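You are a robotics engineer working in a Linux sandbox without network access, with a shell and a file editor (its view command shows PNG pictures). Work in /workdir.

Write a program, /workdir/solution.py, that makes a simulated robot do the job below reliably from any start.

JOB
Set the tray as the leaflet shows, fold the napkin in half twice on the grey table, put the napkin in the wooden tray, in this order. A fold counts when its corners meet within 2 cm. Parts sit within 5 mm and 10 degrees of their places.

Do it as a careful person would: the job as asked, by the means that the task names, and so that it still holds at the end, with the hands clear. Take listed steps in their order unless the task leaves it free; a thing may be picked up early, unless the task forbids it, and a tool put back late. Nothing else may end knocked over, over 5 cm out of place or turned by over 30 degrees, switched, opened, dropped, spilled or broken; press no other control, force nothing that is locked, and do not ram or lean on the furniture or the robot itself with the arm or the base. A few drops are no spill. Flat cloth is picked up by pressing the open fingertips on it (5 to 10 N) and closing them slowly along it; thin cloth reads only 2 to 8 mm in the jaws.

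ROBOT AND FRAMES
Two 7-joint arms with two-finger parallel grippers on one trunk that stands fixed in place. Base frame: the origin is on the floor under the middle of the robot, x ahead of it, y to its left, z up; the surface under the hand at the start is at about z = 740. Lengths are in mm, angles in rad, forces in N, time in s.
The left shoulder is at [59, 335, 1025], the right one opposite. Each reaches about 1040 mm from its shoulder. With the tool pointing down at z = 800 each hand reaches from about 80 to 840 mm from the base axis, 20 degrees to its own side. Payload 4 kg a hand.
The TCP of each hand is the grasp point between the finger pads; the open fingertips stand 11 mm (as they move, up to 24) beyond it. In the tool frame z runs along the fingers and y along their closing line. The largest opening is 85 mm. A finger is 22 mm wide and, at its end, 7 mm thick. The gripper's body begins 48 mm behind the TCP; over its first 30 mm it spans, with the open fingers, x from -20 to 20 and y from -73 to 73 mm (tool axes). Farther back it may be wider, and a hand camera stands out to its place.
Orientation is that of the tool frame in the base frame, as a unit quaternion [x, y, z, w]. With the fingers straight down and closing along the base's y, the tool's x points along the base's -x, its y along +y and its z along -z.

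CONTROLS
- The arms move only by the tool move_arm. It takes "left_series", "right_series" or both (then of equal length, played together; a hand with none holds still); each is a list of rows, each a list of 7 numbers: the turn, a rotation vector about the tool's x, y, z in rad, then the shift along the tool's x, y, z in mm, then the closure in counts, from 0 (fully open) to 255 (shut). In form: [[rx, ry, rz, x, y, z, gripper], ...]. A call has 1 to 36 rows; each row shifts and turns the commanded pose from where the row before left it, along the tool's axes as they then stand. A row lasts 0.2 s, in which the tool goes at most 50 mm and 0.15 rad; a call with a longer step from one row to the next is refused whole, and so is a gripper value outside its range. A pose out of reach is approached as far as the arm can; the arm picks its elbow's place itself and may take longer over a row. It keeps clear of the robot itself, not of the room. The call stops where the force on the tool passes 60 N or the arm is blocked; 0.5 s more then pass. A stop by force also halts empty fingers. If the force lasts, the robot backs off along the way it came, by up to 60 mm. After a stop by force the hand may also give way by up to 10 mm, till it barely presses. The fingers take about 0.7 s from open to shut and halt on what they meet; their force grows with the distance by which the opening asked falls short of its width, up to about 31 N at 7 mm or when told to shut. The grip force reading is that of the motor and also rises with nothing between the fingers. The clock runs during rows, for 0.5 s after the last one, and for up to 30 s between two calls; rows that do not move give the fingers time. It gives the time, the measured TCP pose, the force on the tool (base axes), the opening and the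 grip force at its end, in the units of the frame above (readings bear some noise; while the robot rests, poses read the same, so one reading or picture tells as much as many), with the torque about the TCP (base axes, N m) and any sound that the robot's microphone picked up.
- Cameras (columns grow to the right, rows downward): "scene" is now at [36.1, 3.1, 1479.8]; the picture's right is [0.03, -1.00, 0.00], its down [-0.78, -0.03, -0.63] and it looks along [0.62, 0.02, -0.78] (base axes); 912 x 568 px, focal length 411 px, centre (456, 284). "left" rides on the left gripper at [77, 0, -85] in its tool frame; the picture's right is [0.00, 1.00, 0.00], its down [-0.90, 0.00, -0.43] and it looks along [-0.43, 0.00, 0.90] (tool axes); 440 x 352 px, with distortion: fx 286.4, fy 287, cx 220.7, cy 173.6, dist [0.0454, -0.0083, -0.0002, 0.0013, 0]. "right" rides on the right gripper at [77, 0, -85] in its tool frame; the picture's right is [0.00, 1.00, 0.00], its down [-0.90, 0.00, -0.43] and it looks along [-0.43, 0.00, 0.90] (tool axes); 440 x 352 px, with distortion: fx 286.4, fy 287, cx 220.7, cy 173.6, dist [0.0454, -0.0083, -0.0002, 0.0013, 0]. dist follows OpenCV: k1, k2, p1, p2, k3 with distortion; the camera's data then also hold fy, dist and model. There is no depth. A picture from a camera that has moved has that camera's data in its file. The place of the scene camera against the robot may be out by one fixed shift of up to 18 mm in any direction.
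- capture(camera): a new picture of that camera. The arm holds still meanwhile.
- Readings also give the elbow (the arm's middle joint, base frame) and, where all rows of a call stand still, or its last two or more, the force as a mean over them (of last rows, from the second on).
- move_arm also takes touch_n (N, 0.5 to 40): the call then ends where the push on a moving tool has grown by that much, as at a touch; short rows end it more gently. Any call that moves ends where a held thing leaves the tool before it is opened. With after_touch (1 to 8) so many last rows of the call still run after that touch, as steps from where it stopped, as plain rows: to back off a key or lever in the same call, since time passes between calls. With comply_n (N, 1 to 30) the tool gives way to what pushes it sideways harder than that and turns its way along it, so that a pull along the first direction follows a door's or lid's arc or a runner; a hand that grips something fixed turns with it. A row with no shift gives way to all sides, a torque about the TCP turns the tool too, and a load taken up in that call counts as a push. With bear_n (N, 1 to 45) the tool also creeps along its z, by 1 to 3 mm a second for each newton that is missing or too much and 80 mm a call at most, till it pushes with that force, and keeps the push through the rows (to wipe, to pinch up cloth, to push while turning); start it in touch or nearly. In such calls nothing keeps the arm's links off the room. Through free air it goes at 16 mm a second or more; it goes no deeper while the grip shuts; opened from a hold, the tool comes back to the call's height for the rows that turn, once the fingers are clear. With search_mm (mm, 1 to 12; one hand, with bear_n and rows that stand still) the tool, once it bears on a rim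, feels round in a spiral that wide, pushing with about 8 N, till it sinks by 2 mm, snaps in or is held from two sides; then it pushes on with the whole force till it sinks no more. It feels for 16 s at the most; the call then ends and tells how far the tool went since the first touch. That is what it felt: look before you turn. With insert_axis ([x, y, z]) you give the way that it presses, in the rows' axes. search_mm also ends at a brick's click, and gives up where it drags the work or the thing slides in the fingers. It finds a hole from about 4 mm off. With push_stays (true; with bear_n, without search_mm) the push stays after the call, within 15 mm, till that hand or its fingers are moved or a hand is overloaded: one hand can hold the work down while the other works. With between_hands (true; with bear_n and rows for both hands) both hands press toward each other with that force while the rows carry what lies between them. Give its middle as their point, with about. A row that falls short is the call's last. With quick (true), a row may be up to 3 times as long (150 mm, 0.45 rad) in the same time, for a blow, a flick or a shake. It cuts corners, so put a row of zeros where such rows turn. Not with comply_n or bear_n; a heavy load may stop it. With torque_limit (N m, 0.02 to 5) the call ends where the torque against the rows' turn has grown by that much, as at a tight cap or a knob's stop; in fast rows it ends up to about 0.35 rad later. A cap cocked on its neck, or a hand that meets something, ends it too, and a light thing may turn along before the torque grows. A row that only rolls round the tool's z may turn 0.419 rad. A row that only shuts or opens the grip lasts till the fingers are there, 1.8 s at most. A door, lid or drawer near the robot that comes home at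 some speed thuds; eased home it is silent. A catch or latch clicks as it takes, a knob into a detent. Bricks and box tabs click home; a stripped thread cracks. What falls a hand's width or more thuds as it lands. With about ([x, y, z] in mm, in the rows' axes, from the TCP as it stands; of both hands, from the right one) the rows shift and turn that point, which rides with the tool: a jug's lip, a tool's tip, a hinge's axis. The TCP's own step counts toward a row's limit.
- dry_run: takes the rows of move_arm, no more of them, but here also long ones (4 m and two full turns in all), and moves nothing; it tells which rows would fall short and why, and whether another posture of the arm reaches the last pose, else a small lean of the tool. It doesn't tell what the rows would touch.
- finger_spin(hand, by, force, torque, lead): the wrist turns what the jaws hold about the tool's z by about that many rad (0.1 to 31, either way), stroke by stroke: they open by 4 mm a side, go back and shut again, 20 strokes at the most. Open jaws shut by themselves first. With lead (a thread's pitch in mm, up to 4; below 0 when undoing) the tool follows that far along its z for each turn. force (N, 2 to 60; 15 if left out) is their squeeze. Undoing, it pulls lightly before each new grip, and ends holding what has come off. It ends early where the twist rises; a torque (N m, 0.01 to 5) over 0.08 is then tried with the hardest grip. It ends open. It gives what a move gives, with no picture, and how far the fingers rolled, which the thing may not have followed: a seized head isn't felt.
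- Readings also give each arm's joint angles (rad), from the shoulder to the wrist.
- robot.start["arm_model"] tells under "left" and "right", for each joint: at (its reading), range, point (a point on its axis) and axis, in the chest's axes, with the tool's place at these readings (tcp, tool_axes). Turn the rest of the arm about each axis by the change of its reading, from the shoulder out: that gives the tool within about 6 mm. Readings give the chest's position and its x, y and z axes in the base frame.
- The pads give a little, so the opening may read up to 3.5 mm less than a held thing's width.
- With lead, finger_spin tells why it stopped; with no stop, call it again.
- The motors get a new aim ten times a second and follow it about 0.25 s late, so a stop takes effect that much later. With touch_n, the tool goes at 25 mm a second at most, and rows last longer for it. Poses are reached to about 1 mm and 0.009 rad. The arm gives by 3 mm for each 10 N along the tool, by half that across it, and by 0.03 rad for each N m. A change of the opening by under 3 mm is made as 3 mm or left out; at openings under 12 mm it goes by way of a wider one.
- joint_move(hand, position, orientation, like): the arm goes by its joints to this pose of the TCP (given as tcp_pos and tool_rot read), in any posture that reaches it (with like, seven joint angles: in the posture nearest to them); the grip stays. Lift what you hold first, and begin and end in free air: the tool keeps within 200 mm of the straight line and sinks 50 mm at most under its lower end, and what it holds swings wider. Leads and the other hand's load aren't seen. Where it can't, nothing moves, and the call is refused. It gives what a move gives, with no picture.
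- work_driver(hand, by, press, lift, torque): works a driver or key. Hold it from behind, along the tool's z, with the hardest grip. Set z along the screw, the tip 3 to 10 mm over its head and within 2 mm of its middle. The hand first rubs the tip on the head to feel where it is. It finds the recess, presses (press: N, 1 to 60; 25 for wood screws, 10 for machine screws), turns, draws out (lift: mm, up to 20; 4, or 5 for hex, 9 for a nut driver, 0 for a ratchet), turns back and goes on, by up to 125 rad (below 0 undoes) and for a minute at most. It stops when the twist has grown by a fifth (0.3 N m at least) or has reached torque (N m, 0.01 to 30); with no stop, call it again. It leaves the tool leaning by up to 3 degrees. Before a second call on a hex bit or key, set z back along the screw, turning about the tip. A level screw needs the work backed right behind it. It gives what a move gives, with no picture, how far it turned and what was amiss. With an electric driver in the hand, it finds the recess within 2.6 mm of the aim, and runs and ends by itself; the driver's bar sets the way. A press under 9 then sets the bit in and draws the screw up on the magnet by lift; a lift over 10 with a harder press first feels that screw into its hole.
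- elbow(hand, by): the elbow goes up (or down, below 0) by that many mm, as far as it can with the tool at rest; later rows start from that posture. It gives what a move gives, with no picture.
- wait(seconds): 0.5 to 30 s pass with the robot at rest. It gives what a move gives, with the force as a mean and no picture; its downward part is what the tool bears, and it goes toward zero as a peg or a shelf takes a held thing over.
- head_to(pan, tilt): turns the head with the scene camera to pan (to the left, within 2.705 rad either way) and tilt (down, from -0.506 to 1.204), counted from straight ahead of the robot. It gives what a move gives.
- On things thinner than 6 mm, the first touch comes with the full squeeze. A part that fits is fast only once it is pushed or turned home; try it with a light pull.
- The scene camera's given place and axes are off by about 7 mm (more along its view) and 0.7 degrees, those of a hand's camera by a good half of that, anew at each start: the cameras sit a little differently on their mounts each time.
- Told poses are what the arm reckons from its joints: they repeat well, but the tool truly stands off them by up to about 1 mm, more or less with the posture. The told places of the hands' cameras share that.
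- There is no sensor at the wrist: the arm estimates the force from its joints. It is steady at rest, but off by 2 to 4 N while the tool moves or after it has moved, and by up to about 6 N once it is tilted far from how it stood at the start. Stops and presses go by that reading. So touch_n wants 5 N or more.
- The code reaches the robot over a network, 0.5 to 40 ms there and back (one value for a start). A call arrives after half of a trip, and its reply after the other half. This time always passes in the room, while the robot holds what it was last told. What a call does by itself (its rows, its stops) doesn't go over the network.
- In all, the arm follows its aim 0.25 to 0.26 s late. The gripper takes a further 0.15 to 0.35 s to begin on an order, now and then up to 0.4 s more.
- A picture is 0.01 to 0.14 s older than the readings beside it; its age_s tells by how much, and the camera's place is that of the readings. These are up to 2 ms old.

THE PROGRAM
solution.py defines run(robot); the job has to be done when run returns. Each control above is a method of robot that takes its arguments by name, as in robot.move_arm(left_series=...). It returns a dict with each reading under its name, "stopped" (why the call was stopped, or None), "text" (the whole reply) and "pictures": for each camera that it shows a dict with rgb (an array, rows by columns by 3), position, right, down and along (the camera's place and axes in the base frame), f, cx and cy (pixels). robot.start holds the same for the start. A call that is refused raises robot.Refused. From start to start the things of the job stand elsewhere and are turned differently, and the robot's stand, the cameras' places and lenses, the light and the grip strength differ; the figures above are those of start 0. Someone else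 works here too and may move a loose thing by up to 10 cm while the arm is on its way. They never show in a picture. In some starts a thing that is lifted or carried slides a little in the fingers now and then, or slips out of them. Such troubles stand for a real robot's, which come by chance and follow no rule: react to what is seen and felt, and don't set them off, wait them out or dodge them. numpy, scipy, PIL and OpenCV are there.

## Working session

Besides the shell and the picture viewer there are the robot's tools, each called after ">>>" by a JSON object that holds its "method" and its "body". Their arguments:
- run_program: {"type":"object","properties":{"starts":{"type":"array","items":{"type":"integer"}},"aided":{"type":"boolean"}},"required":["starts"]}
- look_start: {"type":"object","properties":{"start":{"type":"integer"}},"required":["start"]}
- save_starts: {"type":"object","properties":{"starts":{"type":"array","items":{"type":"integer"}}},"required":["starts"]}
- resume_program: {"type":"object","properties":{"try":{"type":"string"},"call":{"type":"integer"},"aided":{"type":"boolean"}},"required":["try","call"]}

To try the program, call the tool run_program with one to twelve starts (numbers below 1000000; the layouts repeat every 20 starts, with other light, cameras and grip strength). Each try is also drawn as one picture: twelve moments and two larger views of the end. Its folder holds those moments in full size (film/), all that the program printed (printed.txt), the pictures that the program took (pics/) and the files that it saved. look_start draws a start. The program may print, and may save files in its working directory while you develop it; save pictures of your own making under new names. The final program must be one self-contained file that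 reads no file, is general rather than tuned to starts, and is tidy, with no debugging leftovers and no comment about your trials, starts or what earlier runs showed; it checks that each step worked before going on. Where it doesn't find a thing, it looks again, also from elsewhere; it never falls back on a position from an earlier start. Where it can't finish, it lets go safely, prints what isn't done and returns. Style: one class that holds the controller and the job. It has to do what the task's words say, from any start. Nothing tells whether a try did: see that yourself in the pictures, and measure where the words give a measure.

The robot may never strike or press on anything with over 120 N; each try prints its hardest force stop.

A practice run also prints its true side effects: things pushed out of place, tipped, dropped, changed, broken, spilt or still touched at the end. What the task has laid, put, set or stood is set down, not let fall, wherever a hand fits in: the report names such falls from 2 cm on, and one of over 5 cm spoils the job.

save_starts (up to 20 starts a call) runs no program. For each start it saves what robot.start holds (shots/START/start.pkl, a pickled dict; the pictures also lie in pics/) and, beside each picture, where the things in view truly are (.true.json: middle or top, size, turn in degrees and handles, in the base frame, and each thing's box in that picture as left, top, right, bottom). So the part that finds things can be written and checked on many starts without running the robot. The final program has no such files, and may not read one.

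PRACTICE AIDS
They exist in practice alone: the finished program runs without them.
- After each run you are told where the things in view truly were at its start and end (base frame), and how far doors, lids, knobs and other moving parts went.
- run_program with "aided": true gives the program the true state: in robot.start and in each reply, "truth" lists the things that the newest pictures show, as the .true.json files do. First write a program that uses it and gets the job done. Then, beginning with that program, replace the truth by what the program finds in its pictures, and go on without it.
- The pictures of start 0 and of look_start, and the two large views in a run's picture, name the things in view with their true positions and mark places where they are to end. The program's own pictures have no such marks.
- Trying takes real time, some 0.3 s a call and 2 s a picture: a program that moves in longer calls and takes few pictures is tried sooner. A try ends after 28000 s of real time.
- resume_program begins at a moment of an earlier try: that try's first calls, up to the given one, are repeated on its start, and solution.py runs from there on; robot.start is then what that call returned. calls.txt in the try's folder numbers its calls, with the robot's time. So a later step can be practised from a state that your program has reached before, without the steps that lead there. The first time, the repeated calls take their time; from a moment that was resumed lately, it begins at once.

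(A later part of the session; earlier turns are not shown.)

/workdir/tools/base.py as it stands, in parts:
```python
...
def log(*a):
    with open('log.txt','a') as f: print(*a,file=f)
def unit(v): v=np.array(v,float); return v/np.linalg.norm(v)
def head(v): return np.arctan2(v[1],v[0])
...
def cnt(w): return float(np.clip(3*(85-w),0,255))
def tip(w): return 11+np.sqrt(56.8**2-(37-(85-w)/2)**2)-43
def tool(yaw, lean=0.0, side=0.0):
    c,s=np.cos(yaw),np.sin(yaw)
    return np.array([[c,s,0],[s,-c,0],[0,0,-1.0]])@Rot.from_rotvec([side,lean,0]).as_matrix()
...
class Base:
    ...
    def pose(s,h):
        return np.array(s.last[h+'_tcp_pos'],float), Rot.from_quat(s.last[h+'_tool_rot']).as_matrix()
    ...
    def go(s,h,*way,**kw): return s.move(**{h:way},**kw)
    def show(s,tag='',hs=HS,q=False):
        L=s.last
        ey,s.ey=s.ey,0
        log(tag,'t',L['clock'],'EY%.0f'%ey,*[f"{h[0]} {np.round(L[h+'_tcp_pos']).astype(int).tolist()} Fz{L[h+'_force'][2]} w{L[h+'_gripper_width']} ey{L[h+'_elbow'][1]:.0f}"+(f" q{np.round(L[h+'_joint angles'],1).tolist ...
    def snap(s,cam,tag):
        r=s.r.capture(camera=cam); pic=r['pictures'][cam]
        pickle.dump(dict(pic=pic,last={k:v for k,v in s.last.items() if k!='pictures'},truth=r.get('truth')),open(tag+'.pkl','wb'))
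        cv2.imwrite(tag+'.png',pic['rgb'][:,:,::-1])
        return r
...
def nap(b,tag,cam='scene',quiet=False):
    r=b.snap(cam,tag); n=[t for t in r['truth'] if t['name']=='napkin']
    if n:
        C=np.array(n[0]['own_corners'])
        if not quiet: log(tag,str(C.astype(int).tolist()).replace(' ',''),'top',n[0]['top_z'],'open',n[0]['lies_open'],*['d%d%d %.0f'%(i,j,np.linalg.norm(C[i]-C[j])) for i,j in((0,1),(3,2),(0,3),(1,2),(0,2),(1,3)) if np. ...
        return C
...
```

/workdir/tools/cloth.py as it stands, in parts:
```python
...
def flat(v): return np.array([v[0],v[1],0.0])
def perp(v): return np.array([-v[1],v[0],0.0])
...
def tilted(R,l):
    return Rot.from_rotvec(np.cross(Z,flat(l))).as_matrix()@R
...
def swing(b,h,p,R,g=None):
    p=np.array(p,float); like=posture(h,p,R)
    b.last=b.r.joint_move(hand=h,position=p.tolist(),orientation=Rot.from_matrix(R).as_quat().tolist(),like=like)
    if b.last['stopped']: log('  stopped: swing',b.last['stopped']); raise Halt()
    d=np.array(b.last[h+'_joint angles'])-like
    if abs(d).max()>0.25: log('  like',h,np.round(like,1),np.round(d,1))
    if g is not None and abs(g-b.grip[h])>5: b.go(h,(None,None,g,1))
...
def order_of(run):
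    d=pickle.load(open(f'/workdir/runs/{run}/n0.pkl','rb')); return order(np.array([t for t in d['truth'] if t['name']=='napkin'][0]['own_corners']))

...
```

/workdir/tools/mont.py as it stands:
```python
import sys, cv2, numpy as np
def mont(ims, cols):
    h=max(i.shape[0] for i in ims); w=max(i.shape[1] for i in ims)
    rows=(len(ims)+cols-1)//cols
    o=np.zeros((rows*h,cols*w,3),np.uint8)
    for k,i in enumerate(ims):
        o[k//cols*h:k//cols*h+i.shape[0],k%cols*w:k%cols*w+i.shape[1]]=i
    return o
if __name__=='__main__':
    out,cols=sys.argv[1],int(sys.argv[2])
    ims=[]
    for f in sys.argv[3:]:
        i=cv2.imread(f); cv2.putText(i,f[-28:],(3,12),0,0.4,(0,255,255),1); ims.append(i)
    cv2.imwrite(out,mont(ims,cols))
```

```bash
cd /workdir; cat tools/base.py; cat tools/cloth.py
```

```text
import time, pickle, os
import numpy as np, cv2
from scipy.spatial.transform import Rotation as Rot
Z=np.array([0,0,1.0]); HS=('left','right')
SH={'left':np.array([59,335,1025.]),'right':np.array([59,-335,1025.])}
START=int(os.getcwd().split('start')[-1].split('_')[0]) if 'start' in os.getcwd() else 0
VAR=START//20
def log(*a):
    with open('log.txt','a') as f: print(*a,file=f)
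def unit(v): v=np.array(v,float); return v/np.linalg.norm(v)
def head(v): return np.arctan2(v[1],v[0])
def wrap(a): return (a+np.pi)%(2*np.pi)-np.pi
def cnt(w): return float(np.clip(3*(85-w),0,255))
def tip(w): return 11+np.sqrt(56.8**2-(37-(85-w)/2)**2)-43
def tool(yaw, lean=0.0, side=0.0):
    c,s=np.cos(yaw),np.sin(yaw)
    return np.array([[c,s,0],[s,-c,0],[0,0,-1.0]])@Rot.from_rotvec([side,lean,0]).as_matrix()
def angles(R):
    up=R.T@-Z; ax=np.cross(up,Z); n=np.linalg.norm(ax)
    rv=ax/n*np.arctan2(n,up[2]) if n>1e-9 else np.zeros(3)
    R0=R@Rot.from_rotvec(-rv).as_matrix()
    return np.array([head(R0[:,0]),rv[1],rv[0]])
def lean_to(R,d,a):
    return Rot.from_rotvec(unit(np.cross(Z,[d[0],d[1],0]))*a).as_matrix()@R
def reachable(h,p,R,lim=722):
    """lean R toward the shoulder just as far as needed"""
    for a in np.arange(0,1.0,0.02):
        R1=lean_to(R,SH[h]-p,a)
        if np.linalg.norm(p-309*R1[:,2]-SH[h])<lim: break
    return R1
class Halt(Exception): pass
class Base:
    def __init__(s, robot):
        s.r=robot; s.last=robot.start; s.grip={}; s.chunk=36; s.ey=0; s.loose=False
        for h in HS:
            w=s.last[h+'_gripper_width']; s.grip[h]=255 if s.last[h+'_gripper_force']>10 else cnt(w)
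    def pose(s,h):
        return np.array(s.last[h+'_tcp_pos'],float), Rot.from_quat(s.last[h+'_tool_rot']).as_matrix()
    def state(s,h,p,R,g):
        a=angles(R); psi=head(p-SH[h]); a[0]=psi+wrap(a[0]-psi)
        return np.array([*p,*a,g])
    def move(s,step=25,turn=0.12,**kw):
        ways={h:kw.pop(h) for h in HS if h in kw}; st={}
        for h,way in ways.items():
            p,R=s.pose(h); g=s.grip[h]; st[h]=[s.state(h,p,R,g)]
            for w in way:
                w=list(w)+[None]*3
                p=p if w[0] is None else np.array(w[0],float); R=R if w[1] is None else w[1]; g=g if w[2] is None else w[2]
                st[h].append(s.state(h,p,R,g))
            s.grip[h]=g
        rows={h:[] for h in ways}
        for i in range(len(next(iter(ways.values())))):
            k=1
            for h in ways:
                d=st[h][i+1]-st[h][i]; w=ways[h][i]
                k=max(k,int(np.ceil(max(np.linalg.norm(d[:3])/step,np.linalg.norm(d[3:6])/turn))),w[3] if len(w)>3 else 1)
            for h in ways:
                S=np.linspace(st[h][i],st[h][i+1],k+1)
                for a,b in zip(S,S[1:]):
                    Ra,Rb=tool(*a[3:6]),tool(*b[3:6])
                    rows[h].append([float(v) for v in (*Rot.from_matrix(Ra.T@Rb).as_rotvec(),*(Ra.T@(b[:3]-a[:3])),b[6])])
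        n=len(next(iter(rows.values())))
        for i in range(0,n,s.chunk):
            s.last=s.r.move_arm(**{h+'_series':v[i:i+s.chunk] for h,v in rows.items()},**kw)
            s.ey=max(s.ey,s.last['left_elbow'][1])
            if s.last['stopped'] and 'left the tool' in s.last['stopped'] and (s.loose or min(s.grip[h] for h in ways)<200):
                log('  (left the tool)'); return s.move(step,turn,**ways,**kw)
            if s.last['stopped']:
                log('  stopped:',s.last['stopped'][:150])
                if 'touch_n' not in kw: s.show('halt'); raise Halt()
                break
        for h in ways:
            e=np.linalg.norm(s.pose(h)[0]-st[h][-1][:3])
            if e>10 and not kw: log('  SHORT',h,np.round(s.pose(h)[0]-st[h][-1][:3]),[l[:160] for l in s.last['text'].split('\n') if 'row' in l])
        return s.last
    def go(s,h,*way,**kw): return s.move(**{h:way},**kw)
    def show(s,tag='',hs=HS,q=False):
        L=s.last
        ey,s.ey=s.ey,0
        log(tag,'t',L['clock'],'EY%.0f'%ey,*[f"{h[0]} {np.round(L[h+'_tcp_pos']).astype(int).tolist()} Fz{L[h+'_force'][2]} w{L[h+'_gripper_width']} ey{L[h+'_elbow'][1]:.0f}"+(f" q{np.round(L[h+'_joint angles'],1).tolist()}" if q else '') for h in hs])
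    def snap(s,cam,tag):
        r=s.r.capture(camera=cam); pic=r['pictures'][cam]
        pickle.dump(dict(pic=pic,last={k:v for k,v in s.last.items() if k!='pictures'},truth=r.get('truth')),open(tag+'.pkl','wb'))
        cv2.imwrite(tag+'.png',pic['rgb'][:,:,::-1])
        return r
    def truth(s,name,r=None):
        return [t for t in (r or s.r.start)['truth'] if t['name']==name]
def nap(b,tag,cam='scene',quiet=False):
    r=b.snap(cam,tag); n=[t for t in r['truth'] if t['name']=='napkin']
    if n:
        C=np.array(n[0]['own_corners'])
        if not quiet: log(tag,str(C.astype(int).tolist()).replace(' ',''),'top',n[0]['top_z'],'open',n[0]['lies_open'],*['d%d%d %.0f'%(i,j,np.linalg.norm(C[i]-C[j])) for i,j in((0,1),(3,2),(0,3),(1,2),(0,2),(1,3)) if np.linalg.norm(C[i]-C[j])<70])
        return C
def run(robot):
    t=time.time(); b=Base(robot)
    try: main(b)
    except Halt: pass
    log('real',round(time.time()-t)); robot.head_to(pan=-2.5,tilt=-0.3)
def pinch(b,hs,w,f=7,scoop=None,slow=False):
    al=lambda *w,**kw: b.move(**{h:w for h in hs},**kw)
    al((None,None,None,5),bear_n=f)
    end=5 if slow else 13; ws=list(np.linspace(w,end,int((w-end)//4)+1))+[3]; way={}
    for h in hs:
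        way[h]=[]; p=b.pose(h)[0]
        for x0,x in zip(ws,ws[1:]):
            if scoop is not None: p=p+scoop*(x0-x)/2*(0.6 if x==3 else 1); way[h].append((p,None,None,1))
            way[h].append((None,None,cnt(x) if x>3 else 255,1))
        way[h].append((None,None,None,2))
    b.move(**way,bear_n=f)
GHOST=False; TZ=740
def flat(v): return np.array([v[0],v[1],0.0])
def perp(v): return np.array([-v[1],v[0],0.0])
def along(a): return np.array([np.cos(a),np.sin(a),0.0])
def tilted(R,l):
    return Rot.from_rotvec(np.cross(Z,flat(l))).as_matrix()@R
def reach(h,pt,R0,l=(0,0,0),d=None,lim=712,w=0):
    """pose for fingertip point pt"""
    d=unit(flat(SH[h]-pt) if d is None else d)
    for a in np.arange(0,1.2,0.02):
        R=tilted(R0,np.array(l,float)+a*d)
        p=pt-tip(w)*R[:,2]
        if np.linalg.norm(p-309*R[:,2]-SH[h])<lim: break
    return p,R
def posture(h,p,R):
    W=p-309*R[:,2]-SH[h]; d=min(np.linalg.norm(W),733); az=head(W); sg=1 if h=='right' else -1
    q2=np.arctan2(np.hypot(*W[:2]),W[2])-np.arccos((420.8**2+d*d-314.3**2)/(2*420.8*d)); q4=np.arccos((d*d-420.8**2-314.3**2)/(2*420.8*314.3))
    a,q6,g=(Rot.from_euler('ZY',[az,q2+q4]).inv()*Rot.from_matrix(R)).as_euler('ZYZ')
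    if abs(a)>2.2: a,q6,g=wrap(a+np.pi),-q6,g+np.pi
    return [float(x) for x in (sg*az,q2,0,q4,-sg*a,q6,sg*wrap(np.pi-g))]
def swing(b,h,p,R,g=None):
    p=np.array(p,float); like=posture(h,p,R)
    b.last=b.r.joint_move(hand=h,position=p.tolist(),orientation=Rot.from_matrix(R).as_quat().tolist(),like=like)
    if b.last['stopped']: log('  stopped: swing',b.last['stopped']); raise Halt()
    d=np.array(b.last[h+'_joint angles'])-like
    if abs(d).max()>0.25: log('  like',h,np.round(like,1),np.round(d,1))
    if g is not None and abs(g-b.grip[h])>5: b.go(h,(None,None,g,1))
def park(b,*hs):
    for h in hs: swing(b,h,[740,SH[h][1],1140],tool(0,0.95))
def lid_away(b):
    c=np.array(b.truth('mustard lid')[0]['centre']); t=b.truth('breakfast tray')[0]; a=np.radians(t['yaw'])
    jobs=[(c,752,np.array(t['centre'])+along(a)*135,773,12)]
    for e in b.truth('boiled egg'):
        if e['centre'][2]<770 and e['centre'][1]>100: jobs.append((np.array(e['centre']),755,np.array(t['centre'])+along(a)*58+perp(along(a))*5,765,43))
    for c,z,q,zq,w in jobs:
        R=tool(head(c-SH['right']),0.3); p=np.array([c[0],c[1],z])-tip(w)*R[:,2]
        b.go('right',(p+Z*80,R,cnt(w+25)),(p,),(None,None,cnt(w-8),4),(p+Z*100,),step=35)
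        R=tool(0,0.3); p=np.array([q[0],q[1],zq])-tip(w)*R[:,2]
        b.go('right',(p+Z*80,R),(p,),(None,None,cnt(w+25),4),(p+Z*100,),step=35)
    aside(b); b.show('lid')
def aside(b):
    swing(b,'right',[450,-250,950],tool(0,0.2))
def order(C):
    """near-right, far-right, far-left, near-left indices"""
    d=C-C.mean(0); i=int(np.argmin(d[:,0]+d[:,1])); o=np.argsort(wrap(np.arctan2(d[:,1],d[:,0])-head(d[i])+0.1)%(2*np.pi)); return o
def predrag(b,K,goal,yaw):
    c=flat(K.mean(0)); a0=head(K[1]+K[2]-K[0]-K[3]); best=None; w=50; h='left'
    for r in [(-125,y) for y in range(-110,70,10)]+[(x,-125) for x in range(-110,30,10)]:
        at=lambda c,a:c+r[0]*along(a)+r[1]*perp(along(a)); d=at(goal,yaw)-at(c,a0); a=a0
        for i in range(10): a+=np.cross(at(0,a),d/10)[2]/(116**2+r[0]**2+r[1]**2)
        cost=abs(a-yaw)-0.1*unit(at(0,a0))@unit(d)
        if best is None or cost<best[0]: best=cost,r,at(c,a0),d,a
    _,r,m,d,a=best; m=m+TZ*Z; log('drag',r,d.round(),np.degrees([a0,a]).round())
    p,R=reach(h,m+Z*8,tool(a0),w=w)
    swing(b,h,p+Z*110,R,cnt(w)); b.go(h,(p,),(None,None,None,1),step=35)
    b.go(h,(None,None,None,4),bear_n=6); g=b.pose(h)[0]+d
    b.go(h,(g,Rot.from_rotvec(Z*(a-a0)).as_matrix()@R),step=10,turn=0.03,bear_n=6); b.show('dragged')
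    b.go(h,(g+Z*110,))
def take(b,tag,P,R0,L,w,f,D={},**kw):
    G={}
    for h in HS:
        p,R=reach(h,P[h]+Z*7,R0[h],L[h],D.get(h),w=w); G[h]=(p+Z*11*abs(R[2,0]),R)
    swing(b,'left',G['left'][0]+Z*100,G['left'][1])
    p,R=G['right']; swing(b,'right',p+[0,-130,120],R)
    b.move(left=[(G['left'][0]+Z*30,None,cnt(w)),(G['left'][0],),(None,None,None,1)],right=[(p+Z*40,None,cnt(w)),(p,),(None,None,None,1)])
    if not GHOST: pinch(b,HS,w,f,**kw)
    b.show(tag+' shut %s'%[round(float(np.arccos(-G[h][1][2,2])),2) for h in HS])
def path(b,P,R0,L,u,pts,D={},**kw):
    b.move(**{h:[reach(h,P[h]+u*s+Z*z,R0[h],L[h]+u*(a[h] if isinstance(a,dict) else a),D.get(h)) for s,z,a in pts] for h in HS},**kw)
def lay(b,tag,P,R0,L,u,H,end,back,D={},lean=0.25,a0=0):
    path(b,P,R0,L,u,[(20-back,H,a0),(70-back,H-35,a0),(end-20,22,lean),(end,8,lean)],D,step=12); b.show(tag+' down')
    b.move(**{h:[(None,None,cnt(30),1)] for h in HS})
    path(b,P,R0,L,u,[(end+20,50,lean),(end+20,90,lean)],D,step=20)
def gaps(tag,C,pairs,u,v):
    log(tag,'GAP',*['%d%d(u%+.0f v%+.0f)%.0f'%(i,j,(C[i]-C[j])@u,(C[i]-C[j])@v,np.linalg.norm(C[i]-C[j])) for i,j in pairs])
def view(b,tag,c):
    if b.pose('right')[0][1]>-200:
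        p,R=b.pose('right'); b.go('right',(p+[0,-120,40],),step=40); aside(b)
    swing(b,'left',*reach('left',np.array([min(c[0],680)-20,min(c[1],280),880]),tool(0,0.44)),0); b.show(tag+' view')
    return nap(b,tag,'left')
def fold1(b,C,o,w=45,f=8,bias=0,share=0):
    K=C[o]; near=(K[0]+K[3])/2; far=(K[1]+K[2])/2; v=unit(flat(far-near)); m=(near+far)/2; half=np.linalg.norm(far-near)/2
    v=unit(v*(1-share)+share*unit(perp(K[0]+K[1]-K[2]-K[3]))); u=-perp(v); near,far=m-v*half,m+v*half
    P={'right':flat(near)+v*15+TZ*Z+u*bias,'left':flat(far)-v*15+TZ*Z+u*bias}
    R0={'right':tool(head(v)),'left':tool(head(v))}; L={'left':np.zeros(3),'right':np.zeros(3)}
    take(b,'f1',P,R0,L,w,f,D={'right':-v,'left':-v})
    P={'right':P['right']-v*2,'left':P['left']+v*2}; H=152-w/2; a=dict(left=0.1,right=0.55)
    path(b,P,R0,L,u,[(0,30,dict(left=0,right=0.15)),(0,H+25,a),(-75,H+25,a)],step=15); b.show('f1 up')
    if not GHOST: nap(b,'f1up',quiet=True)
    lay(b,'f1',P,R0,L,u,H,112,75,a0=a)
    C1=view(b,'f1end',(near+far)/2+u*50)
    if GHOST: C1=C.copy(); C1[o[[0,3]]]=near-u*18; C1[o[[1,2]]]=far-u*18
    gaps('f1',C1[o],((0,3),(1,2)),u,v)
    return C1
def fold2(b,C,o,w=50,f=9,ins=16,ln=0.2,bias=0,insr=None,slow=False):
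    K=C[o]; near=(K[0]+K[3])/2; far=(K[1]+K[2])/2; u=unit(flat(near-far)); v=-perp(u); m=flat(near+far)/2+TZ*Z+u*bias
    P={'left':m-v*ins,'right':m-v*(149-(insr or 16))}
    R0={'left':tool(head(v)),'right':tool(head(-v))}; L={'left':v*ln,'right':-v*ln}
    take(b,'f2',P,R0,L,w,f,slow=slow,D={'left':v,'right':-v})
    P={'right':P['right']-v*2,'left':P['left']+v*2}; H=152-w/2
    path(b,P,R0,L,u,[(0,30,0),(0,H+25,0),(-95,H+25,0)],step=15); b.show('f2 up')
    if not GHOST: nap(b,'f2up',quiet=True)
    lay(b,'f2',P,R0,L,u,H,92,95)
    C1=view(b,'f2end',m-v*75+u*30)
    if GHOST: C1=C*0+m-u*40
    gaps('f2',C1[o],((0,3),(1,2),(0,1),(3,2),(0,2),(3,1)),u,v)
    return C1,u,v
def carry(b,C,o,u,v,t,w=45,f=8,ins=17,out=6,scoop=True,far=False,ln=0.2,slow=False):
    K=flat(C.mean(0))+TZ*Z; m=K+u*(148+out-w/2) if not far else K-u*(out+4-w/2)
    P={'left':m-v*ins,'right':m-v*(149-17)}
    R0={'left':tool(head(v)),'right':tool(head(-v))}; L={'left':v*ln,'right':-v*ln}
    take(b,'c',P,R0,L,w,f,scoop=(u if far else -u) if scoop else None,slow=slow,D={'left':v,'right':-v})
    H=148+out-w+6 if scoop else 148+out-w/2-8
    path(b,P,R0,L,u,[(-20,30,0),(-80,H+10,0),(-80,H+100,0)] if not far else [(20,30,0),(60,H+10,0),(60,H+100,0)],step=15); b.show('c up')
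    if not GHOST: nap(b,'cup',quiet=True)
    c=flat(t['top'])+Z*(TZ+8); X=along(np.radians(t['yaw'])); v2=X*np.sign(X[1]); u2=perp(v2)
    c=c-X*8; half=np.linalg.norm(P['left']-P['right'])/2+2
    P={'left':c+v2*half-u2*70,'right':c-v2*half-u2*70}; R0={'left':tool(head(v2)),'right':tool(head(-v2))}
    L={'left':v2*(0.1 if X[1]>0 else 0.3),'right':-v2*(0.3 if X[1]>0 else 0.05)}
    D={'left':u2+0.5*v2,'right':u2}
    path(b,P,R0,L,u2,[(40,H+92,0),(-10,H+25,0)],D,step=20); b.show('c over')
    if not GHOST: nap(b,'cover',quiet=True)
    lay(b,'c',P,R0,L,u2,H,H+8,15,D)
    p,R=b.pose('left'); b.go('left',(p+[0,100,60],),step=40); swing(b,'left',[500,250,1000],tool(0,0.3))
    swing(b,'right',*reach('right',c+Z*140+u2*20,tool(0,0.44)),0); b.show('c end')
    if GHOST: return
    C=nap(b,'cend','right'); gaps('c',C[o],((0,3),(1,2),(0,1),(3,2),(0,2),(3,1)),u2,v2); log('corner at',np.round([(C.mean(0)-c)@u2,(C.mean(0)-c)@v2]))
def prepare(b,C,front,hy):
    o=order(C); K=C[o]; near=(K[0]+K[3])/2; yaw=0.04
    y=min(near[1],hy+165); x=max(front+20,min(near[0],59-15+np.sqrt(695**2-(y+335)**2))); goal=np.array([x,y,0]); log('goal',goal.round(),'from',near.round())
    v=along(yaw); c=goal+v*152; predrag(b,K,c,yaw)
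    C1=view(b,'n1',c)
    if GHOST: C1=C.copy(); C1[o]=[c+151*(i*v+j*perp(v)) for i,j in((-1,-1),(1,-1),(1,1),(-1,1))]
    return C1,o
def begin(b):
    park(b,'left'); aside(b); b.show('park',q=True); lid_away(b)
    return prepare(b,nap(b,'n0'),b.truth('grey table')[0]['top'][0]-345,b.truth('pulp holder')[0]['centre'][1]+70)
def order_of(run):
    d=pickle.load(open(f'/workdir/runs/{run}/n0.pkl','rb')); return order(np.array([t for t in d['truth'] if t['name']=='napkin'][0]['own_corners']))

def carry1(b,C,o,u,v,t,mid,w=45,f=8,out=6):
    h='right'; K=flat(C.mean(0))+TZ*Z; d=u if mid else unit(u-v); Ln=148 if mid else 205
    m=K+d*(Ln+out-w/2)-(v*74 if mid else 0); R0=tool(head(perp(d)*np.sign(perp(d)[0]+0.01*(-perp(d)[1])))) if not mid else tool(head(-v))
    park(b,'left'); ax=flat(R0[:,0]); p,R=reach(h,m+Z*7,R0,d=ax*np.sign(ax@(SH[h]-m)),w=w)
    swing(b,h,p+Z*100,R); b.go(h,(p+Z*30,None,cnt(w)),(p,),(None,None,None,1)); pinch(b,[h],w,f); b.show('c shut')
    H=Ln+out-w/2-8; pt=lambda P,R0,d,s,z,a:reach(h,P+d*s+Z*z,R0,d*a)
    b.go(h,pt(m,R0,d,-20,30,0),pt(m,R0,d,-Ln*0.6,H+10,0),pt(m,R0,d,-Ln*0.6,H+90,0),step=15); b.snap('scene','cup')
    c=flat(t['top'])+Z*(TZ+8); X=along(np.radians(t['yaw'])); v2=X*np.sign(X[1]); u2=perp(v2); d2=u2 if mid else unit(u2-v2)
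    R2=Rot.from_rotvec(Z*wrap(head(d2)-head(d))).as_matrix()@R0; P=c-d2*(Ln/2-4)
    b.go(h,pt(P,R2,d2,40,H+85,0),pt(P,R2,d2,-10,H+25,0),step=20); b.snap('scene','cover')
    b.go(h,*[pt(P,R2,d2,*x) for x in [(5,H,0),(55,H-35,0),(H-12,22,0.25),(H+8,8,0.25)]],step=12)
    b.go(h,(None,None,cnt(30),1)); b.go(h,pt(P,R2,d2,H+28,50,0.25),pt(P,R2,d2,H+28,110,0.25),step=20)
    swing(b,h,*reach(h,c+Z*140+u2*20,tool(0,0.44)),0); nap(b,'cend',h)
def jog(b,C,u,v,tag,depth=20):
    h='left'; K=flat(C.mean(0))+TZ*Z; d=unit(u-v); m=K+d*depth; p,R=reach(h,m+Z*7,tool(head(d)),w=85)
    swing(b,h,p+Z*100,R,0); b.go(h,(p,),(None,None,None,1)); b.go(h,(None,None,None,5),bear_n=5)
    b.go(h,*[(None,None,cnt(x),1) for x in np.arange(80,2*(depth+11)-12,-4)],bear_n=5); b.snap(h,tag+'in')
    b.go(h,(b.pose(h)[0]+Z*100,)); return view(b,tag,K+d*100)

def rel(C,o):
    C=C[o]; return ' '.join('%d,%d'%tuple(x[:2]) for x in (C-C[0])[1:])+' M%d'%max(np.linalg.norm(a-c) for a in C for c in C)
def hang1(b,tag,o,m,d,H,back,end,w=45,f=8,h='left',flip=False,lean=0.25,**kw):
    R0=tool(head(-perp(d))+(np.pi if flip else 0)); ax=flat(R0[:,0]); p,R=reach(h,m+Z*7,R0,d=ax*np.sign(ax@(SH[h]-m)),w=w)
    swing(b,h,p+Z*100,R); b.go(h,(p+Z*30,None,cnt(w)),(p,),(None,None,None,1)); pinch(b,[h],w,f,**kw); wd=b.last[h+'_gripper_width']
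    pt=lambda s,z,a:reach(h,m+d*s+Z*z,R0,d*a)
    b.go(h,*([pt(0,30,0),pt(0,H+25,0)] if tag=='f2' else [pt(-20,30,0),pt(-90,H+5,0)]),pt(-back,H+25,0),(None,None,None,3),step=15)
    Ch=nap(b,tag+'up',quiet=True); wd2=b.last[h+'_gripper_width']
    b.go(h,*[pt(*x) for x in [(20-back,H,0),(70-back,H-35,0),(end-20,22,lean),(end,8,lean)]],step=12)
    b.go(h,(None,None,cnt(30),1)); b.go(h,pt(end+20,50,lean),pt(end+20,90,lean),step=20)
    C=view(b,tag+'end',m+d*(end-60))
    if Ch is not None:
        K=Ch[o]; hs=' '.join('%d,%d'%(x[2],x[1]) for x in (K-K[0])[1:])
    else: hs='?'
    log('RES',tag,'w%.0f/%.0f'%(wd,wd2),'hang',hs,'->',rel(C,o))
    return C

def fold1r(b,C,o,w=45,f=8):
    K=C[o]; near=(K[0]+K[3])/2; far=(K[1]+K[2])/2; v=unit(flat(far-near)); u=perp(v)
    P={'right':flat(near)+v*15+TZ*Z,'left':flat(far)-v*15+TZ*Z}
    R0={h:tool(head(v)) for h in HS}; L={h:np.zeros(3) for h in HS}
    take(b,'f1',P,R0,L,w,f,D={'right':-v,'left':-v})
    P={'right':P['right']-v*2,'left':P['left']+v*2}; H=152-w/2; a=dict(left=-0.1,right=-0.4); e=dict(left=0.2,right=0.0); D={'right':-v,'left':-v}
    path(b,P,R0,L,u,[(0,30,dict(left=0,right=-0.15)),(-20,H+25,a),(-160,H+30,a),(-140,H,a),(-90,H-35,a),(7,22,e),(27,8,e)],D,step=13); b.show('f1 down')
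    b.move(**{h:[(None,None,cnt(30),1)] for h in HS})
    path(b,P,R0,L,u,[(40,50,e),(30,90,a)],D,step=20)
    return view(b,'f1end',(near+far)/2-u*30)
def fold2r(b,C,o,w=50,f=9,ins=16,ln=0.2,bias=0,bo=0,insc=16,wc=None,**kw):
    K=C[o]; near=(K[0]+K[3])/2; far=(K[1]+K[2])/2; u=unit(flat(near-far)); v=-perp(u); m=flat(near+far)/2+TZ*Z
    P={'right':m+v*ins-u*bo,'left':m+v*(149-insc)-u*bias}
    R0={'left':tool(head(v)),'right':tool(head(-v))}; L={'left':v*ln,'right':-v*ln}
    take(b,'f2',P,R0,L,w,f,D={'left':v,'right':-v},**kw); ws='w%.0f/%.0f'%tuple(b.last[h+'_gripper_width'] for h in HS); b.snap('right','f2grip')
    P={'right':m+v*(ins-2),'left':m+v*(151-insc)}; H=152-w/2; end=min(92,m[0]-470); back=H+60-end
    path(b,P,R0,L,u,[(0,30,0),(0,H+25,0),(-back,H+25,0)],step=15); b.show('f2 up')
    nap(b,'f2up',quiet=True)
    lay(b,'f2',P,R0,L,u,H,end,back,lean=0.15)
    C1=view(b,'f2end',m+v*75+u*(end-60)); log('RES f2',ws,rel(C1,o))
    return C1,u,v
def two_stage(b,C,o,u,v,ins=18,tw=0.0,w=42,lift=50,tag='a'):
    K=flat(C.mean(0))+TZ*Z; m=K+u*(148+6-w/2); ln=0.2 if ins<25 else 0.3
    h='left'; P=m+v*(149-ins); R0=tool(head(v)); p,R=reach(h,P+Z*7,R0,v*ln,w=w)
    swing(b,h,p+Z*100,R); b.go(h,(p+Z*30,None,cnt(w)),(p,),(None,None,None,1)); pinch(b,[h],w,8)
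    P=P-u*38; b.go(h,reach(h,P+u*15+Z*25,R0,v*ln),reach(h,P+Z*lift,R0,v*(ln+tw)),step=12)
    g='right'; Q=m+v*14-u*38; Rg=tool(head(-v)); p,R=reach(g,Q+Z*22,Rg,-v*0.35,d=-v,w=0)
    swing(b,g,p+[0,-130,130],R); b.go(g,(p-R[:,2]*70,None,cnt(70))); b.snap(g,tag+'0')
    b.go(g,(p,),step=15); b.snap(g,tag+'1'); b.go(g,(None,None,cnt(14),1),(None,None,255,1)); b.snap(g,tag+'2')
    b.go(h,(None,None,cnt(50),1)); b.snap(h,tag+'3'); P=m+v*133-u*38; b.go(h,reach(h,P+Z*22,R0,v*0.2),step=12); b.go(h,(None,None,cnt(14),1),(None,None,255,1)); b.snap(h,tag+'4')
    ws='w%.0f/%.0f'%tuple(b.last[h+'_gripper_width'] for h in HS)
    P={'left':P,'right':Q}; R0={'left':R0,'right':Rg}; L={'left':v*0.2,'right':-v*0.35}; H=108
    path(b,P,R0,L,u,[(-60,H,0),(-130,H+25,0)],{'right':-v},step=15); nap(b,tag+'up',quiet=True)
    lay(b,tag,P,R0,L,u,H,0,H+50,{'right':-v},lean=0.15)
    C1=view(b,tag+'end',K+v*75+u*75); log('RES',tag,ws,rel(C1,o)); return C1
```

```bash
cd /workdir; cat exp/e14.py; cat tools/mk.sh tools/crop.py; cat runs/013_start27/log.txt; sed -n 25,45p runs/013_start27/calls.txt | cut -c1-150; python3 - <<'E'
import pickle
for k in range(20):
    d=pickle.load(open(f'shots/{k}/start.pkl','rb'))
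    import json,glob
    T=json.load(open(sorted(glob.glob(f'shots/{k}/pics/*scene.true.json'))[0]))
    T=T if isinstance(T,list) else T.get('things',T)
    g=lambda n:[t for t in T if t['name']==n]
    f=lambda t:(t.get('top') or t.get('centre'))
    print(k,'table',f(g('grey table')[0])[:2],'tray',f(g('breakfast tray')[0])[:2],g('breakfast tray')[0]['yaw'],'holder',[(f(t)[:2],t['yaw']) for t in g('pulp holder')],'nap',[f(t)[:2] for t in g('napkin')])
E
```

```text
S=[0,1,3,4,6,7,8,11,12,13,14,17]
def classic(b,C,o,w,a,rl,drop):
    K=C[o]; near=(K[0]+K[3])/2; far=(K[1]+K[2])/2; u=unit(flat(far-near)); v=perp(u); m=flat(near)+TZ*Z+u*a; Ln=np.linalg.norm(far-near)
    P={'left':m-v*16,'right':m-v*(149-20)+u*6}
    R0={'left':tool(head(v)),'right':tool(head(-v))}; L={'left':v*0.2,'right':-v*0.2}; D={'left':v,'right':-v}
    take(b,'f2',P,R0,L,w,9,D=D); ws='w%.0f/%.0f'%tuple(b.last[h+'_gripper_width'] for h in HS); b.snap('left','g0')
    lam=a+w/2; e=Ln-a-lam
    path(b,P,R0,L,u,[(10,30,0),(60,95,0),(130,112,0)],D,step=13); Ch=nap(b,'g1','left',quiet=True)
    path(b,P,R0,L,u,[(e-50,80,rl/2),(e-12,30+drop,rl),(e,12+drop,rl)],D,step=13); b.snap('left','g2')
    b.move(**{h:[(None,None,cnt(50),1)] for h in HS}); b.snap('left','g3')
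    path(b,P,R0,L,u,[(e+25,55+drop,rl),(e+25,100,0)],D,step=15)
    C1=view(b,'g4',far-u*60-v*75); log('RES',ws,rel(C1,o))
def corner(b,C,o,across):
    K=C[o]; near=(K[0]+K[3])/2; far=(K[1]+K[2])/2; u=unit(flat(far-near)); v=perp(u); m=flat(near)+TZ*Z; h='right'; w=48
    if across: P=m+u*24-v*(149+6-w/2); R0=tool(head(u)); l=np.zeros(3)
    else: P=m+u*24-v*(149-20); R0=tool(head(-v)); l=-v*0.2
    swing(b,'left',*reach('left',m+v*10+Z*110-u*20,tool(head(v)),v*0.4),0)
    p,R=reach(h,P+Z*7,R0,l,d=-v,w=w); swing(b,h,p+Z*100,R); b.go(h,(p+Z*30,None,cnt(w)),(p,),(None,None,None,1)); pinch(b,[h],w,8); s='w%.0f'%b.last[h+'_gripper_width']
    for i,(x,z) in enumerate([(0,45),(0,85),(0,125),(-30,125),(-30,165)]):
        b.go(h,reach(h,P+u*x+Z*z,R0,l-v*0.2,d=-v),step=12); C1=nap(b,'g%d'%i,'left',quiet=True)
        if C1 is not None: C1=C1[o]-m; s+=' z%d: '%z+' '.join('%d,%d,%d'%(c@u,c@v,c[2]) for c in C1[[0,3]])
    log('RES',s); b.go(h,reach(h,P-u*30+Z*20,R0,l,d=-v),(None,None,0,1),reach(h,P-u*30+Z*100,R0,l,d=-v))
def main(b):
    k=S.index(START%20); V=[(50,18,0,0),(60,22,0.6,0),(50,18,0.3,25),(0,),(1,),(0,),(60,22,0,0),(50,14,0.6,10),(1,),(60,16,0.3,25),(0,),(1,)][k]; log('PAR',V)
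    C,o=begin(b); C=fold1(b,C,o)
    (classic if len(V)>1 else corner)(b,C,o,*V)
#!/bin/bash
cat /workdir/tools/base.py /workdir/tools/cloth.py $1 > /workdir/solution.py
import sys,glob; sys.path.insert(0,'/workdir/tools')
from mont import mont
import cv2,os
cols=int(sys.argv[1]); sc=float(sys.argv[2]); x0,y0,x1,y1=map(int,sys.argv[3].split(',')); ims=[]
for g in sys.argv[4:]:
    for f in sorted(glob.glob('/workdir/runs/'+g+'.png')):
        i=cv2.resize(cv2.imread(f)[y0:y1,x0:x1],None,fx=sc,fy=sc,interpolation=cv2.INTER_CUBIC); cv2.putText(i,f.split('start')[-1][:-4],(3,14),0,0.45,(0,255,255),1); ims.append(i)
cv2.imwrite('/workdir/view/a.png',mont(ims,cols))
unroll t 7.6 EY0 l [508, 193, 1021] Fz-3.0 w85.3 ey276 q[0.4, 0.4, 0.1, 1.4, -0.1, 1.3, -0.3] r [426, -175, 1084] Fz-0.7 w85.3 ey-148 q[1.4, 0.4, 1.5, 1.5, -0.4, 1.6, 0.1]
park t 9.9 EY331 l [740, 335, 1140] Fz-3.9 w85.3 ey331 q[0.0, 0.3, 0.1, 1.6, -0.1, 0.3, 0.1] r [426, -175, 1084] Fz0.3 w85.3 ey-148 q[1.4, 0.4, 1.5, 1.5, -0.4, 1.6, 0.1]
lid t 24.4 EY331 l [740, 335, 1140] Fz-3.0 w85.3 ey331 r [450, -250, 949] Fz-1.0 w37.2 ey-140
n0 [[586,436,741],[538,137,741],[838,84,741],[885,382,741]] top 742.0 open 1.0
goal [439. 237.   0.] from [562. 286. 741.]
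dragged t 33.0 EY301 l [462, 238, 754] Fz5.6 w79.7 ey259 r [450, -250, 949] Fz-0.7 w37.2 ey-139
  (left the tool)
n1 view t 36.5 EY275 l [560, 242, 901] Fz-2.2 w85.3 ey273 r [450, -250, 949] Fz-0.6 w37.2 ey-139
n1 upright t 38.2 EY0 l [560, 243, 901] Fz-2.9 w85.3 ey304 q[0.2, 0.4, -0.0, 2.0, 0.3, 0.3, -0.5]
n1 [[432,387,741],[448,87,741],[752,96,741],[736,399,741]] top 742.0 open 1.0
f1 shut [0.0, 0.0] t 55.2 EY314 l [732, 248, 765] Fz7.2 w2.0 ey314 r [456, 239, 765] Fz8.7 w2.0 ey52
f1 up t 58.9 EY326 l [728, 318, 912] Fz-2.2 w2.0 ey326 r [451, 300, 909] Fz-0.1 w2.0 ey3
f1 down t 64.2 EY185 l [733, 130, 770] Fz-0.5 w2.0 ey185 r [457, 119, 771] Fz0.0 w2.0 ey12
f1end view t 72.4 EY276 l [563, 191, 902] Fz-0.8 w84.8 ey276 r [452, -249, 951] Fz0.1 w30.0 ey-144
f1end upright t 73.9 EY0 l [563, 191, 902] Fz-1.1 w84.8 ey276 q[0.3, 0.4, -0.0, 1.9, 0.4, 0.4, -0.7]
f1end [[438,261,741],[447,256,741],[747,265,741],[742,271,741]] top 754.0 open 0.53 d01 10 d32 8
f1 GAP 03(u+5 v+9)10 12(u+6 v+5)8
f2 shut [0.2, 0.2] t 92.8 EY311 l [596, 249, 767] Fz9.1 w6.0 ey308 r [598, 130, 767] Fz8.9 w8.0 ey7
f2 up t 96.9 EY311 l [689, 257, 908] Fz-2.4 w3.2 ey311 r [690, 124, 908] Fz0.0 w2.8 ey-55
f2 down t 102.1 EY365 l [498, 252, 775] Fz4.9 w3.6 ey365 r [502, 120, 775] Fz6.6 w3.6 ey59
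f2end view t 113.4 EY366 l [536, 187, 902] Fz-3.8 w85.3 ey266 r [449, -250, 949] Fz-1.0 w30.0 ey-160
f2end upright t 114.8 EY0 l [536, 187, 902] Fz-3.1 w85.3 ey297 q[0.2, 0.4, -0.2, 2.0, 0.7, 0.4, -1.0]
f2end [[629,258,741],[637,244,741],[639,251,742],[631,259,742]] top 764.0 open 0.27 d01 16 d32 11 d03 2 d12 7 d02 12 d13 16
f2 GAP 03(u-8 v-14)16 12(u-8 v-8)11 01(u+2 v-7)7 32(u+2 v-1)2 02(u-6 v-15)16 31(u+10 v+7)12
c shut [0.2, 0.2] t 140.1 EY345 l [505, 233, 768] Fz7.5 w4.3 ey342 r [508, 118, 767] Fz8.8 w4.8 ey40
c up t 144.0 EY334 l [584, 241, 977] Fz-3.2 w4.1 ey334 r [588, 114, 979] Fz-0.7 w1.5 ey-46
c over t 148.6 EY247 l [807, 23, 916] Fz-4.4 w4.1 ey247 r [810, -107, 919] Fz0.8 w1.5 ey-134
c down t 153.2 EY218 l [668, 14, 780] Fz-0.5 w4.8 ey218 r [673, -112, 780] Fz0.9 w1.5 ey-24
c end t 163.0 EY344 l [502, 251, 1000] Fz-3.0 w30.0 ey344 r [705, -49, 909] Fz-2.1 w85.3 ey-27
cend [[803,35,749],[788,35,750],[796,30,751],[774,45,749]] top 785.0 open 0.26 d01 15 d32 27 d03 31 d12 9 d02 9 d13 17
c GAP 03(u+15 v+1)15 12(u-21 v-16)27 01(u+8 v+5)9 32(u-29 v-11)31 02(u-14 v-10)17 31(u-7 v+5)9
corner at [-57.  83.]
real 497
25 67.0 s move_arm
26 69.7 s move_arm
27 72.4 s move_arm
28 73.9 s joint_move
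29 73.9 s capture
30 77.8 s move_arm
31 80.8 s move_arm
32 83.1 s move_arm
33 84.6 s move_arm
34 92.8 s move_arm
35 96.9 s move_arm
36 96.9 s capture
37 102.1 s move_arm
38 104.9 s move_arm
39 106.5 s move_arm
40 110.2 s move_arm
41 113.4 s move_arm
42 114.8 s joint_move
43 114.8 s capture
44 118.0 s move_arm
45 120.9 s move_arm
0 table [747.0, 34.0] tray [717.0, -252.0] 100.0 holder [([499.0, -25.0], 90.0)] nap [[710.0, 268.0]]
1 table [647.0, 34.0] tray [617.0, -150.0] -84.0 holder [([374.0, -24.0], 82.0)] nap [[594.0, 258.0]]
2 table [747.0, 34.0] tray [723.0, -246.0] 87.0 holder [([476.0, -38.0], 68.0)] nap [[712.0, 258.0]]
3 table [647.0, 34.0] tray [603.0, -129.0] -91.0 holder [([368.0, -31.0], 92.0)] nap [[601.0, 273.0]]
4 table [597.0, 34.0] tray [572.0, -165.0] -84.0 holder [([368.0, 9.0], 89.0)] nap [[570.0, 256.0]]
5 table [697.0, 134.0] tray [644.0, -90.0] 87.0 holder [([436.0, 62.0], 69.0)] nap [[635.0, 379.0]]
6 table [597.0, 84.0] tray [580.0, -93.0] 93.0 holder [([310.0, 71.0], 85.0)] nap [[512.0, 347.0]]
7 table [747.0, 34.0] tray [738.0, -137.0] -88.0 holder [([482.0, 2.0], 93.0)] nap [[716.0, 256.0]]
8 table [647.0, 84.0] tray [635.0, -83.0] -87.0 holder [([385.0, 12.0], 110.0)] nap [[562.0, 340.0]]
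9 table [747.0, 34.0] tray [732.0, -153.0] -92.0 holder [([541.0, -19.0], 94.0)] nap [[697.0, 264.0]]
10 table [597.0, 34.0] tray [565.0, -252.0] -87.0 holder [([340.0, 5.0], 117.0)] nap [[532.0, 280.0]]
11 table [647.0, 34.0] tray [612.0, -140.0] -97.0 holder [([398.0, 0.0], 81.0)] nap [[577.0, 242.0]]
12 table [647.0, 34.0] tray [616.0, -148.0] -91.0 holder [([436.0, -46.0], 96.0)] nap [[592.0, 283.0]]
13 table [697.0, 34.0] tray [659.0, -137.0] -92.0 holder [([406.0, 3.0], 85.0)] nap [[605.0, 246.0]]
14 table [747.0, 34.0] tray [710.0, -151.0] -94.0 holder [([517.0, -5.0], 84.0)] nap [[686.0, 256.0]]
15 table [647.0, 84.0] tray [598.0, -92.0] -87.0 holder [([388.0, 22.0], 88.0)] nap [[551.0, 303.0]]
16 table [747.0, 134.0] tray [698.0, -54.0] -91.0 holder [([455.0, 79.0], 84.0)] nap [[682.0, 334.0]]
17 table [747.0, 34.0] tray [722.0, -145.0] -88.0 holder [([458.0, 24.0], 94.0)] nap [[691.0, 238.0]]
18 table [697.0, 84.0] tray [679.0, -93.0] -85.0 holder [([426.0, 21.0], 108.0)] nap [[637.0, 301.0]]
19 table [747.0, 34.0] tray [723.0, -129.0] -90.0 holder [([550.0, -25.0], 93.0)] nap [[706.0, 262.0]]
```

```bash
cd /workdir; cat > exp/j.py <<'E'
def edge_pose(E,R,w,n):
    y=R[:,1]*np.sign(R[:,1]@n); return E-tip(w)*R[:,2]-y*w/2,R
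def flip(b,h,E0,n,cam,tag,w=60,ln=0.09,way=((5,0),(11,0),(14,5),(18,11),(24,16)),down=((28,9),(31,5)),side=0.0):
    R=tilted(tool(head(cam)),n*ln+cam*side); E=flat(E0)+n*6+Z*TZ
    swing(b,h,edge_pose(E+Z*90,R,w,n)[0],R); b.go(h,(*edge_pose(E+Z*30,R,w,n),cnt(w)),edge_pose(E+Z*5,R,w,n),(None,None,None,1))
    b.go(h,(None,None,None,4),bear_n=4); p=b.pose(h)[0]; b.show(tag+' touch dz %.1f'%(p[2]-edge_pose(E,R,w,n)[0][2]),[h]); b.snap(h,tag+'0')
    b.go(h,*[(p-n*s+Z*z,) for s,z in way]); b.snap(h,tag+'1')
    b.go(h,*[(p-n*s+Z*z,) for s,z in down]); b.snap(h,tag+'2')
    p=b.pose(h)[0]; ws=np.linspace(w,14,5)
    b.go(h,*[x for w1 in ws[1:] for x in ((None,None,cnt(w1),1),(p+n*(w-w1)/2+Z*(tip(w1)-tip(w)),))],(None,None,255,1)); b.snap(h,tag+'3'); b.show(tag+' shut',[h])
    p=b.pose(h)[0]; b.go(h,(p+Z*60-n*30,),step=15); C=nap(b,tag+'4',h); log('tcp',b.pose(h)[0])
def main(b):
    C=nap(b,'s','left'); o=order_of('013_start27'); K=C[o]; u=unit(flat(K[1]+K[2]-K[0]-K[3])); v=perp(u)
    flip(b,'left',K[3]-v*14,-u,v,'a')
E
tools/mk.sh exp/j.py
```

```text
(no output)
```

>>> {"method": "resume_program", "body": {"try": "013_start27", "call": 28, "aided": true}}

```text
start 27: the program ran to its end; ended at 93 s after 14 calls; force stops 0; side effects: none; picture: runs/021_start27/film.png
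truly, at the start (base frame, mm): breakfast tray middle [738.0, -137.0, 751.0], turned -88.0 degrees; egg cup middle [564.0, -81.0, 758.0], turned 61.0 degrees; boiled egg middle [480.0, 39.0, 772.0], turned 93.0 degrees; egg cup middle [471.0, -121.0, 758.0], turned 69.0 degrees; boiled egg middle [484.0, -35.0, 772.0], turned 93.0 degrees; egg spoon middle [493.0, -193.0, 748.0], turned -94.0 degrees; egg spoon middle [516.0, -247.0, 748.0], turned -89.0 degrees; salt pot middle [565.0, -369.0, 768.0], turned -133.0 degrees; pepper pot middle [497.0, -316.0, 768.0], turned 82.0 degrees; mustard pot middle [500.0, -376.0, 757.0], turned -2.0 degrees; mustard lid middle [459.0, 127.0, 754.0], turned -15.0 degrees; napkin middle [716.0, 256.0, 740.0], its own corners [[586.0, 436.0, 741.0], [538.0, 137.0, 741.0], [838.0, 84.0, 741.0], [885.0, 382.0, 741.0]], 100% lying open; grey table top [747.0, 34.0, 740.0], turned 90.0 degrees; wooden tray top [736.0, -57.0, 748.0], turned -88.0 degrees; pulp holder middle [482.0, 2.0, 749.0], turned 93.0 degrees
truly, at the end (base frame, mm): breakfast tray middle [738.0, -137.0, 751.0], turned -88.0 degrees; egg cup middle [564.0, -81.0, 758.0], turned 61.0 degrees; egg cup middle [471.0, -121.0, 758.0], turned 69.0 degrees; boiled egg middle [484.0, -35.0, 772.0], turned 93.0 degrees; egg spoon middle [493.0, -193.0, 748.0], turned -94.0 degrees; egg spoon middle [516.0, -247.0, 748.0], turned -89.0 degrees; salt pot middle [565.0, -369.0, 768.0], turned -133.0 degrees; pepper pot middle [497.0, -316.0, 768.0], turned 82.0 degrees; mustard pot middle [500.0, -376.0, 757.0], turned -2.0 degrees; napkin middle [601.0, 191.0, 741.0], its own corners [[449.0, 256.0, 755.0], [447.0, 256.0, 741.0], [747.0, 265.0, 741.0], [742.0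, 271.0, 741.0]], 52% lying open; grey table top [747.0, 34.0, 740.0], turned 90.0 degrees; pulp holder middle [482.0, 2.0, 749.0], turned 93.0 degrees
```

```bash
cd /workdir; cat runs/021_start27/log.txt; python3 tools/crop.py 3 1.6 60,100,380,352 '021*/a?'
```

```text
s [[438,261,741],[447,256,741],[747,265,741],[742,271,741]] top 754.0 open 0.53 d01 10 d32 8
a touch dz -0.1 t 80.8 EY275 l [461, 248, 762] Fz4.9 w60.3 ey275
a shut t 88.5 EY279 l [468, 248, 773] Fz-3.3 w0.0 ey276
a4 [[449,256,755],[447,256,741],[747,265,741],[742,271,741]] top 755.0 open 0.52 d01 14 d32 8
tcp [498.8 249.5 832.3]
real 35
```

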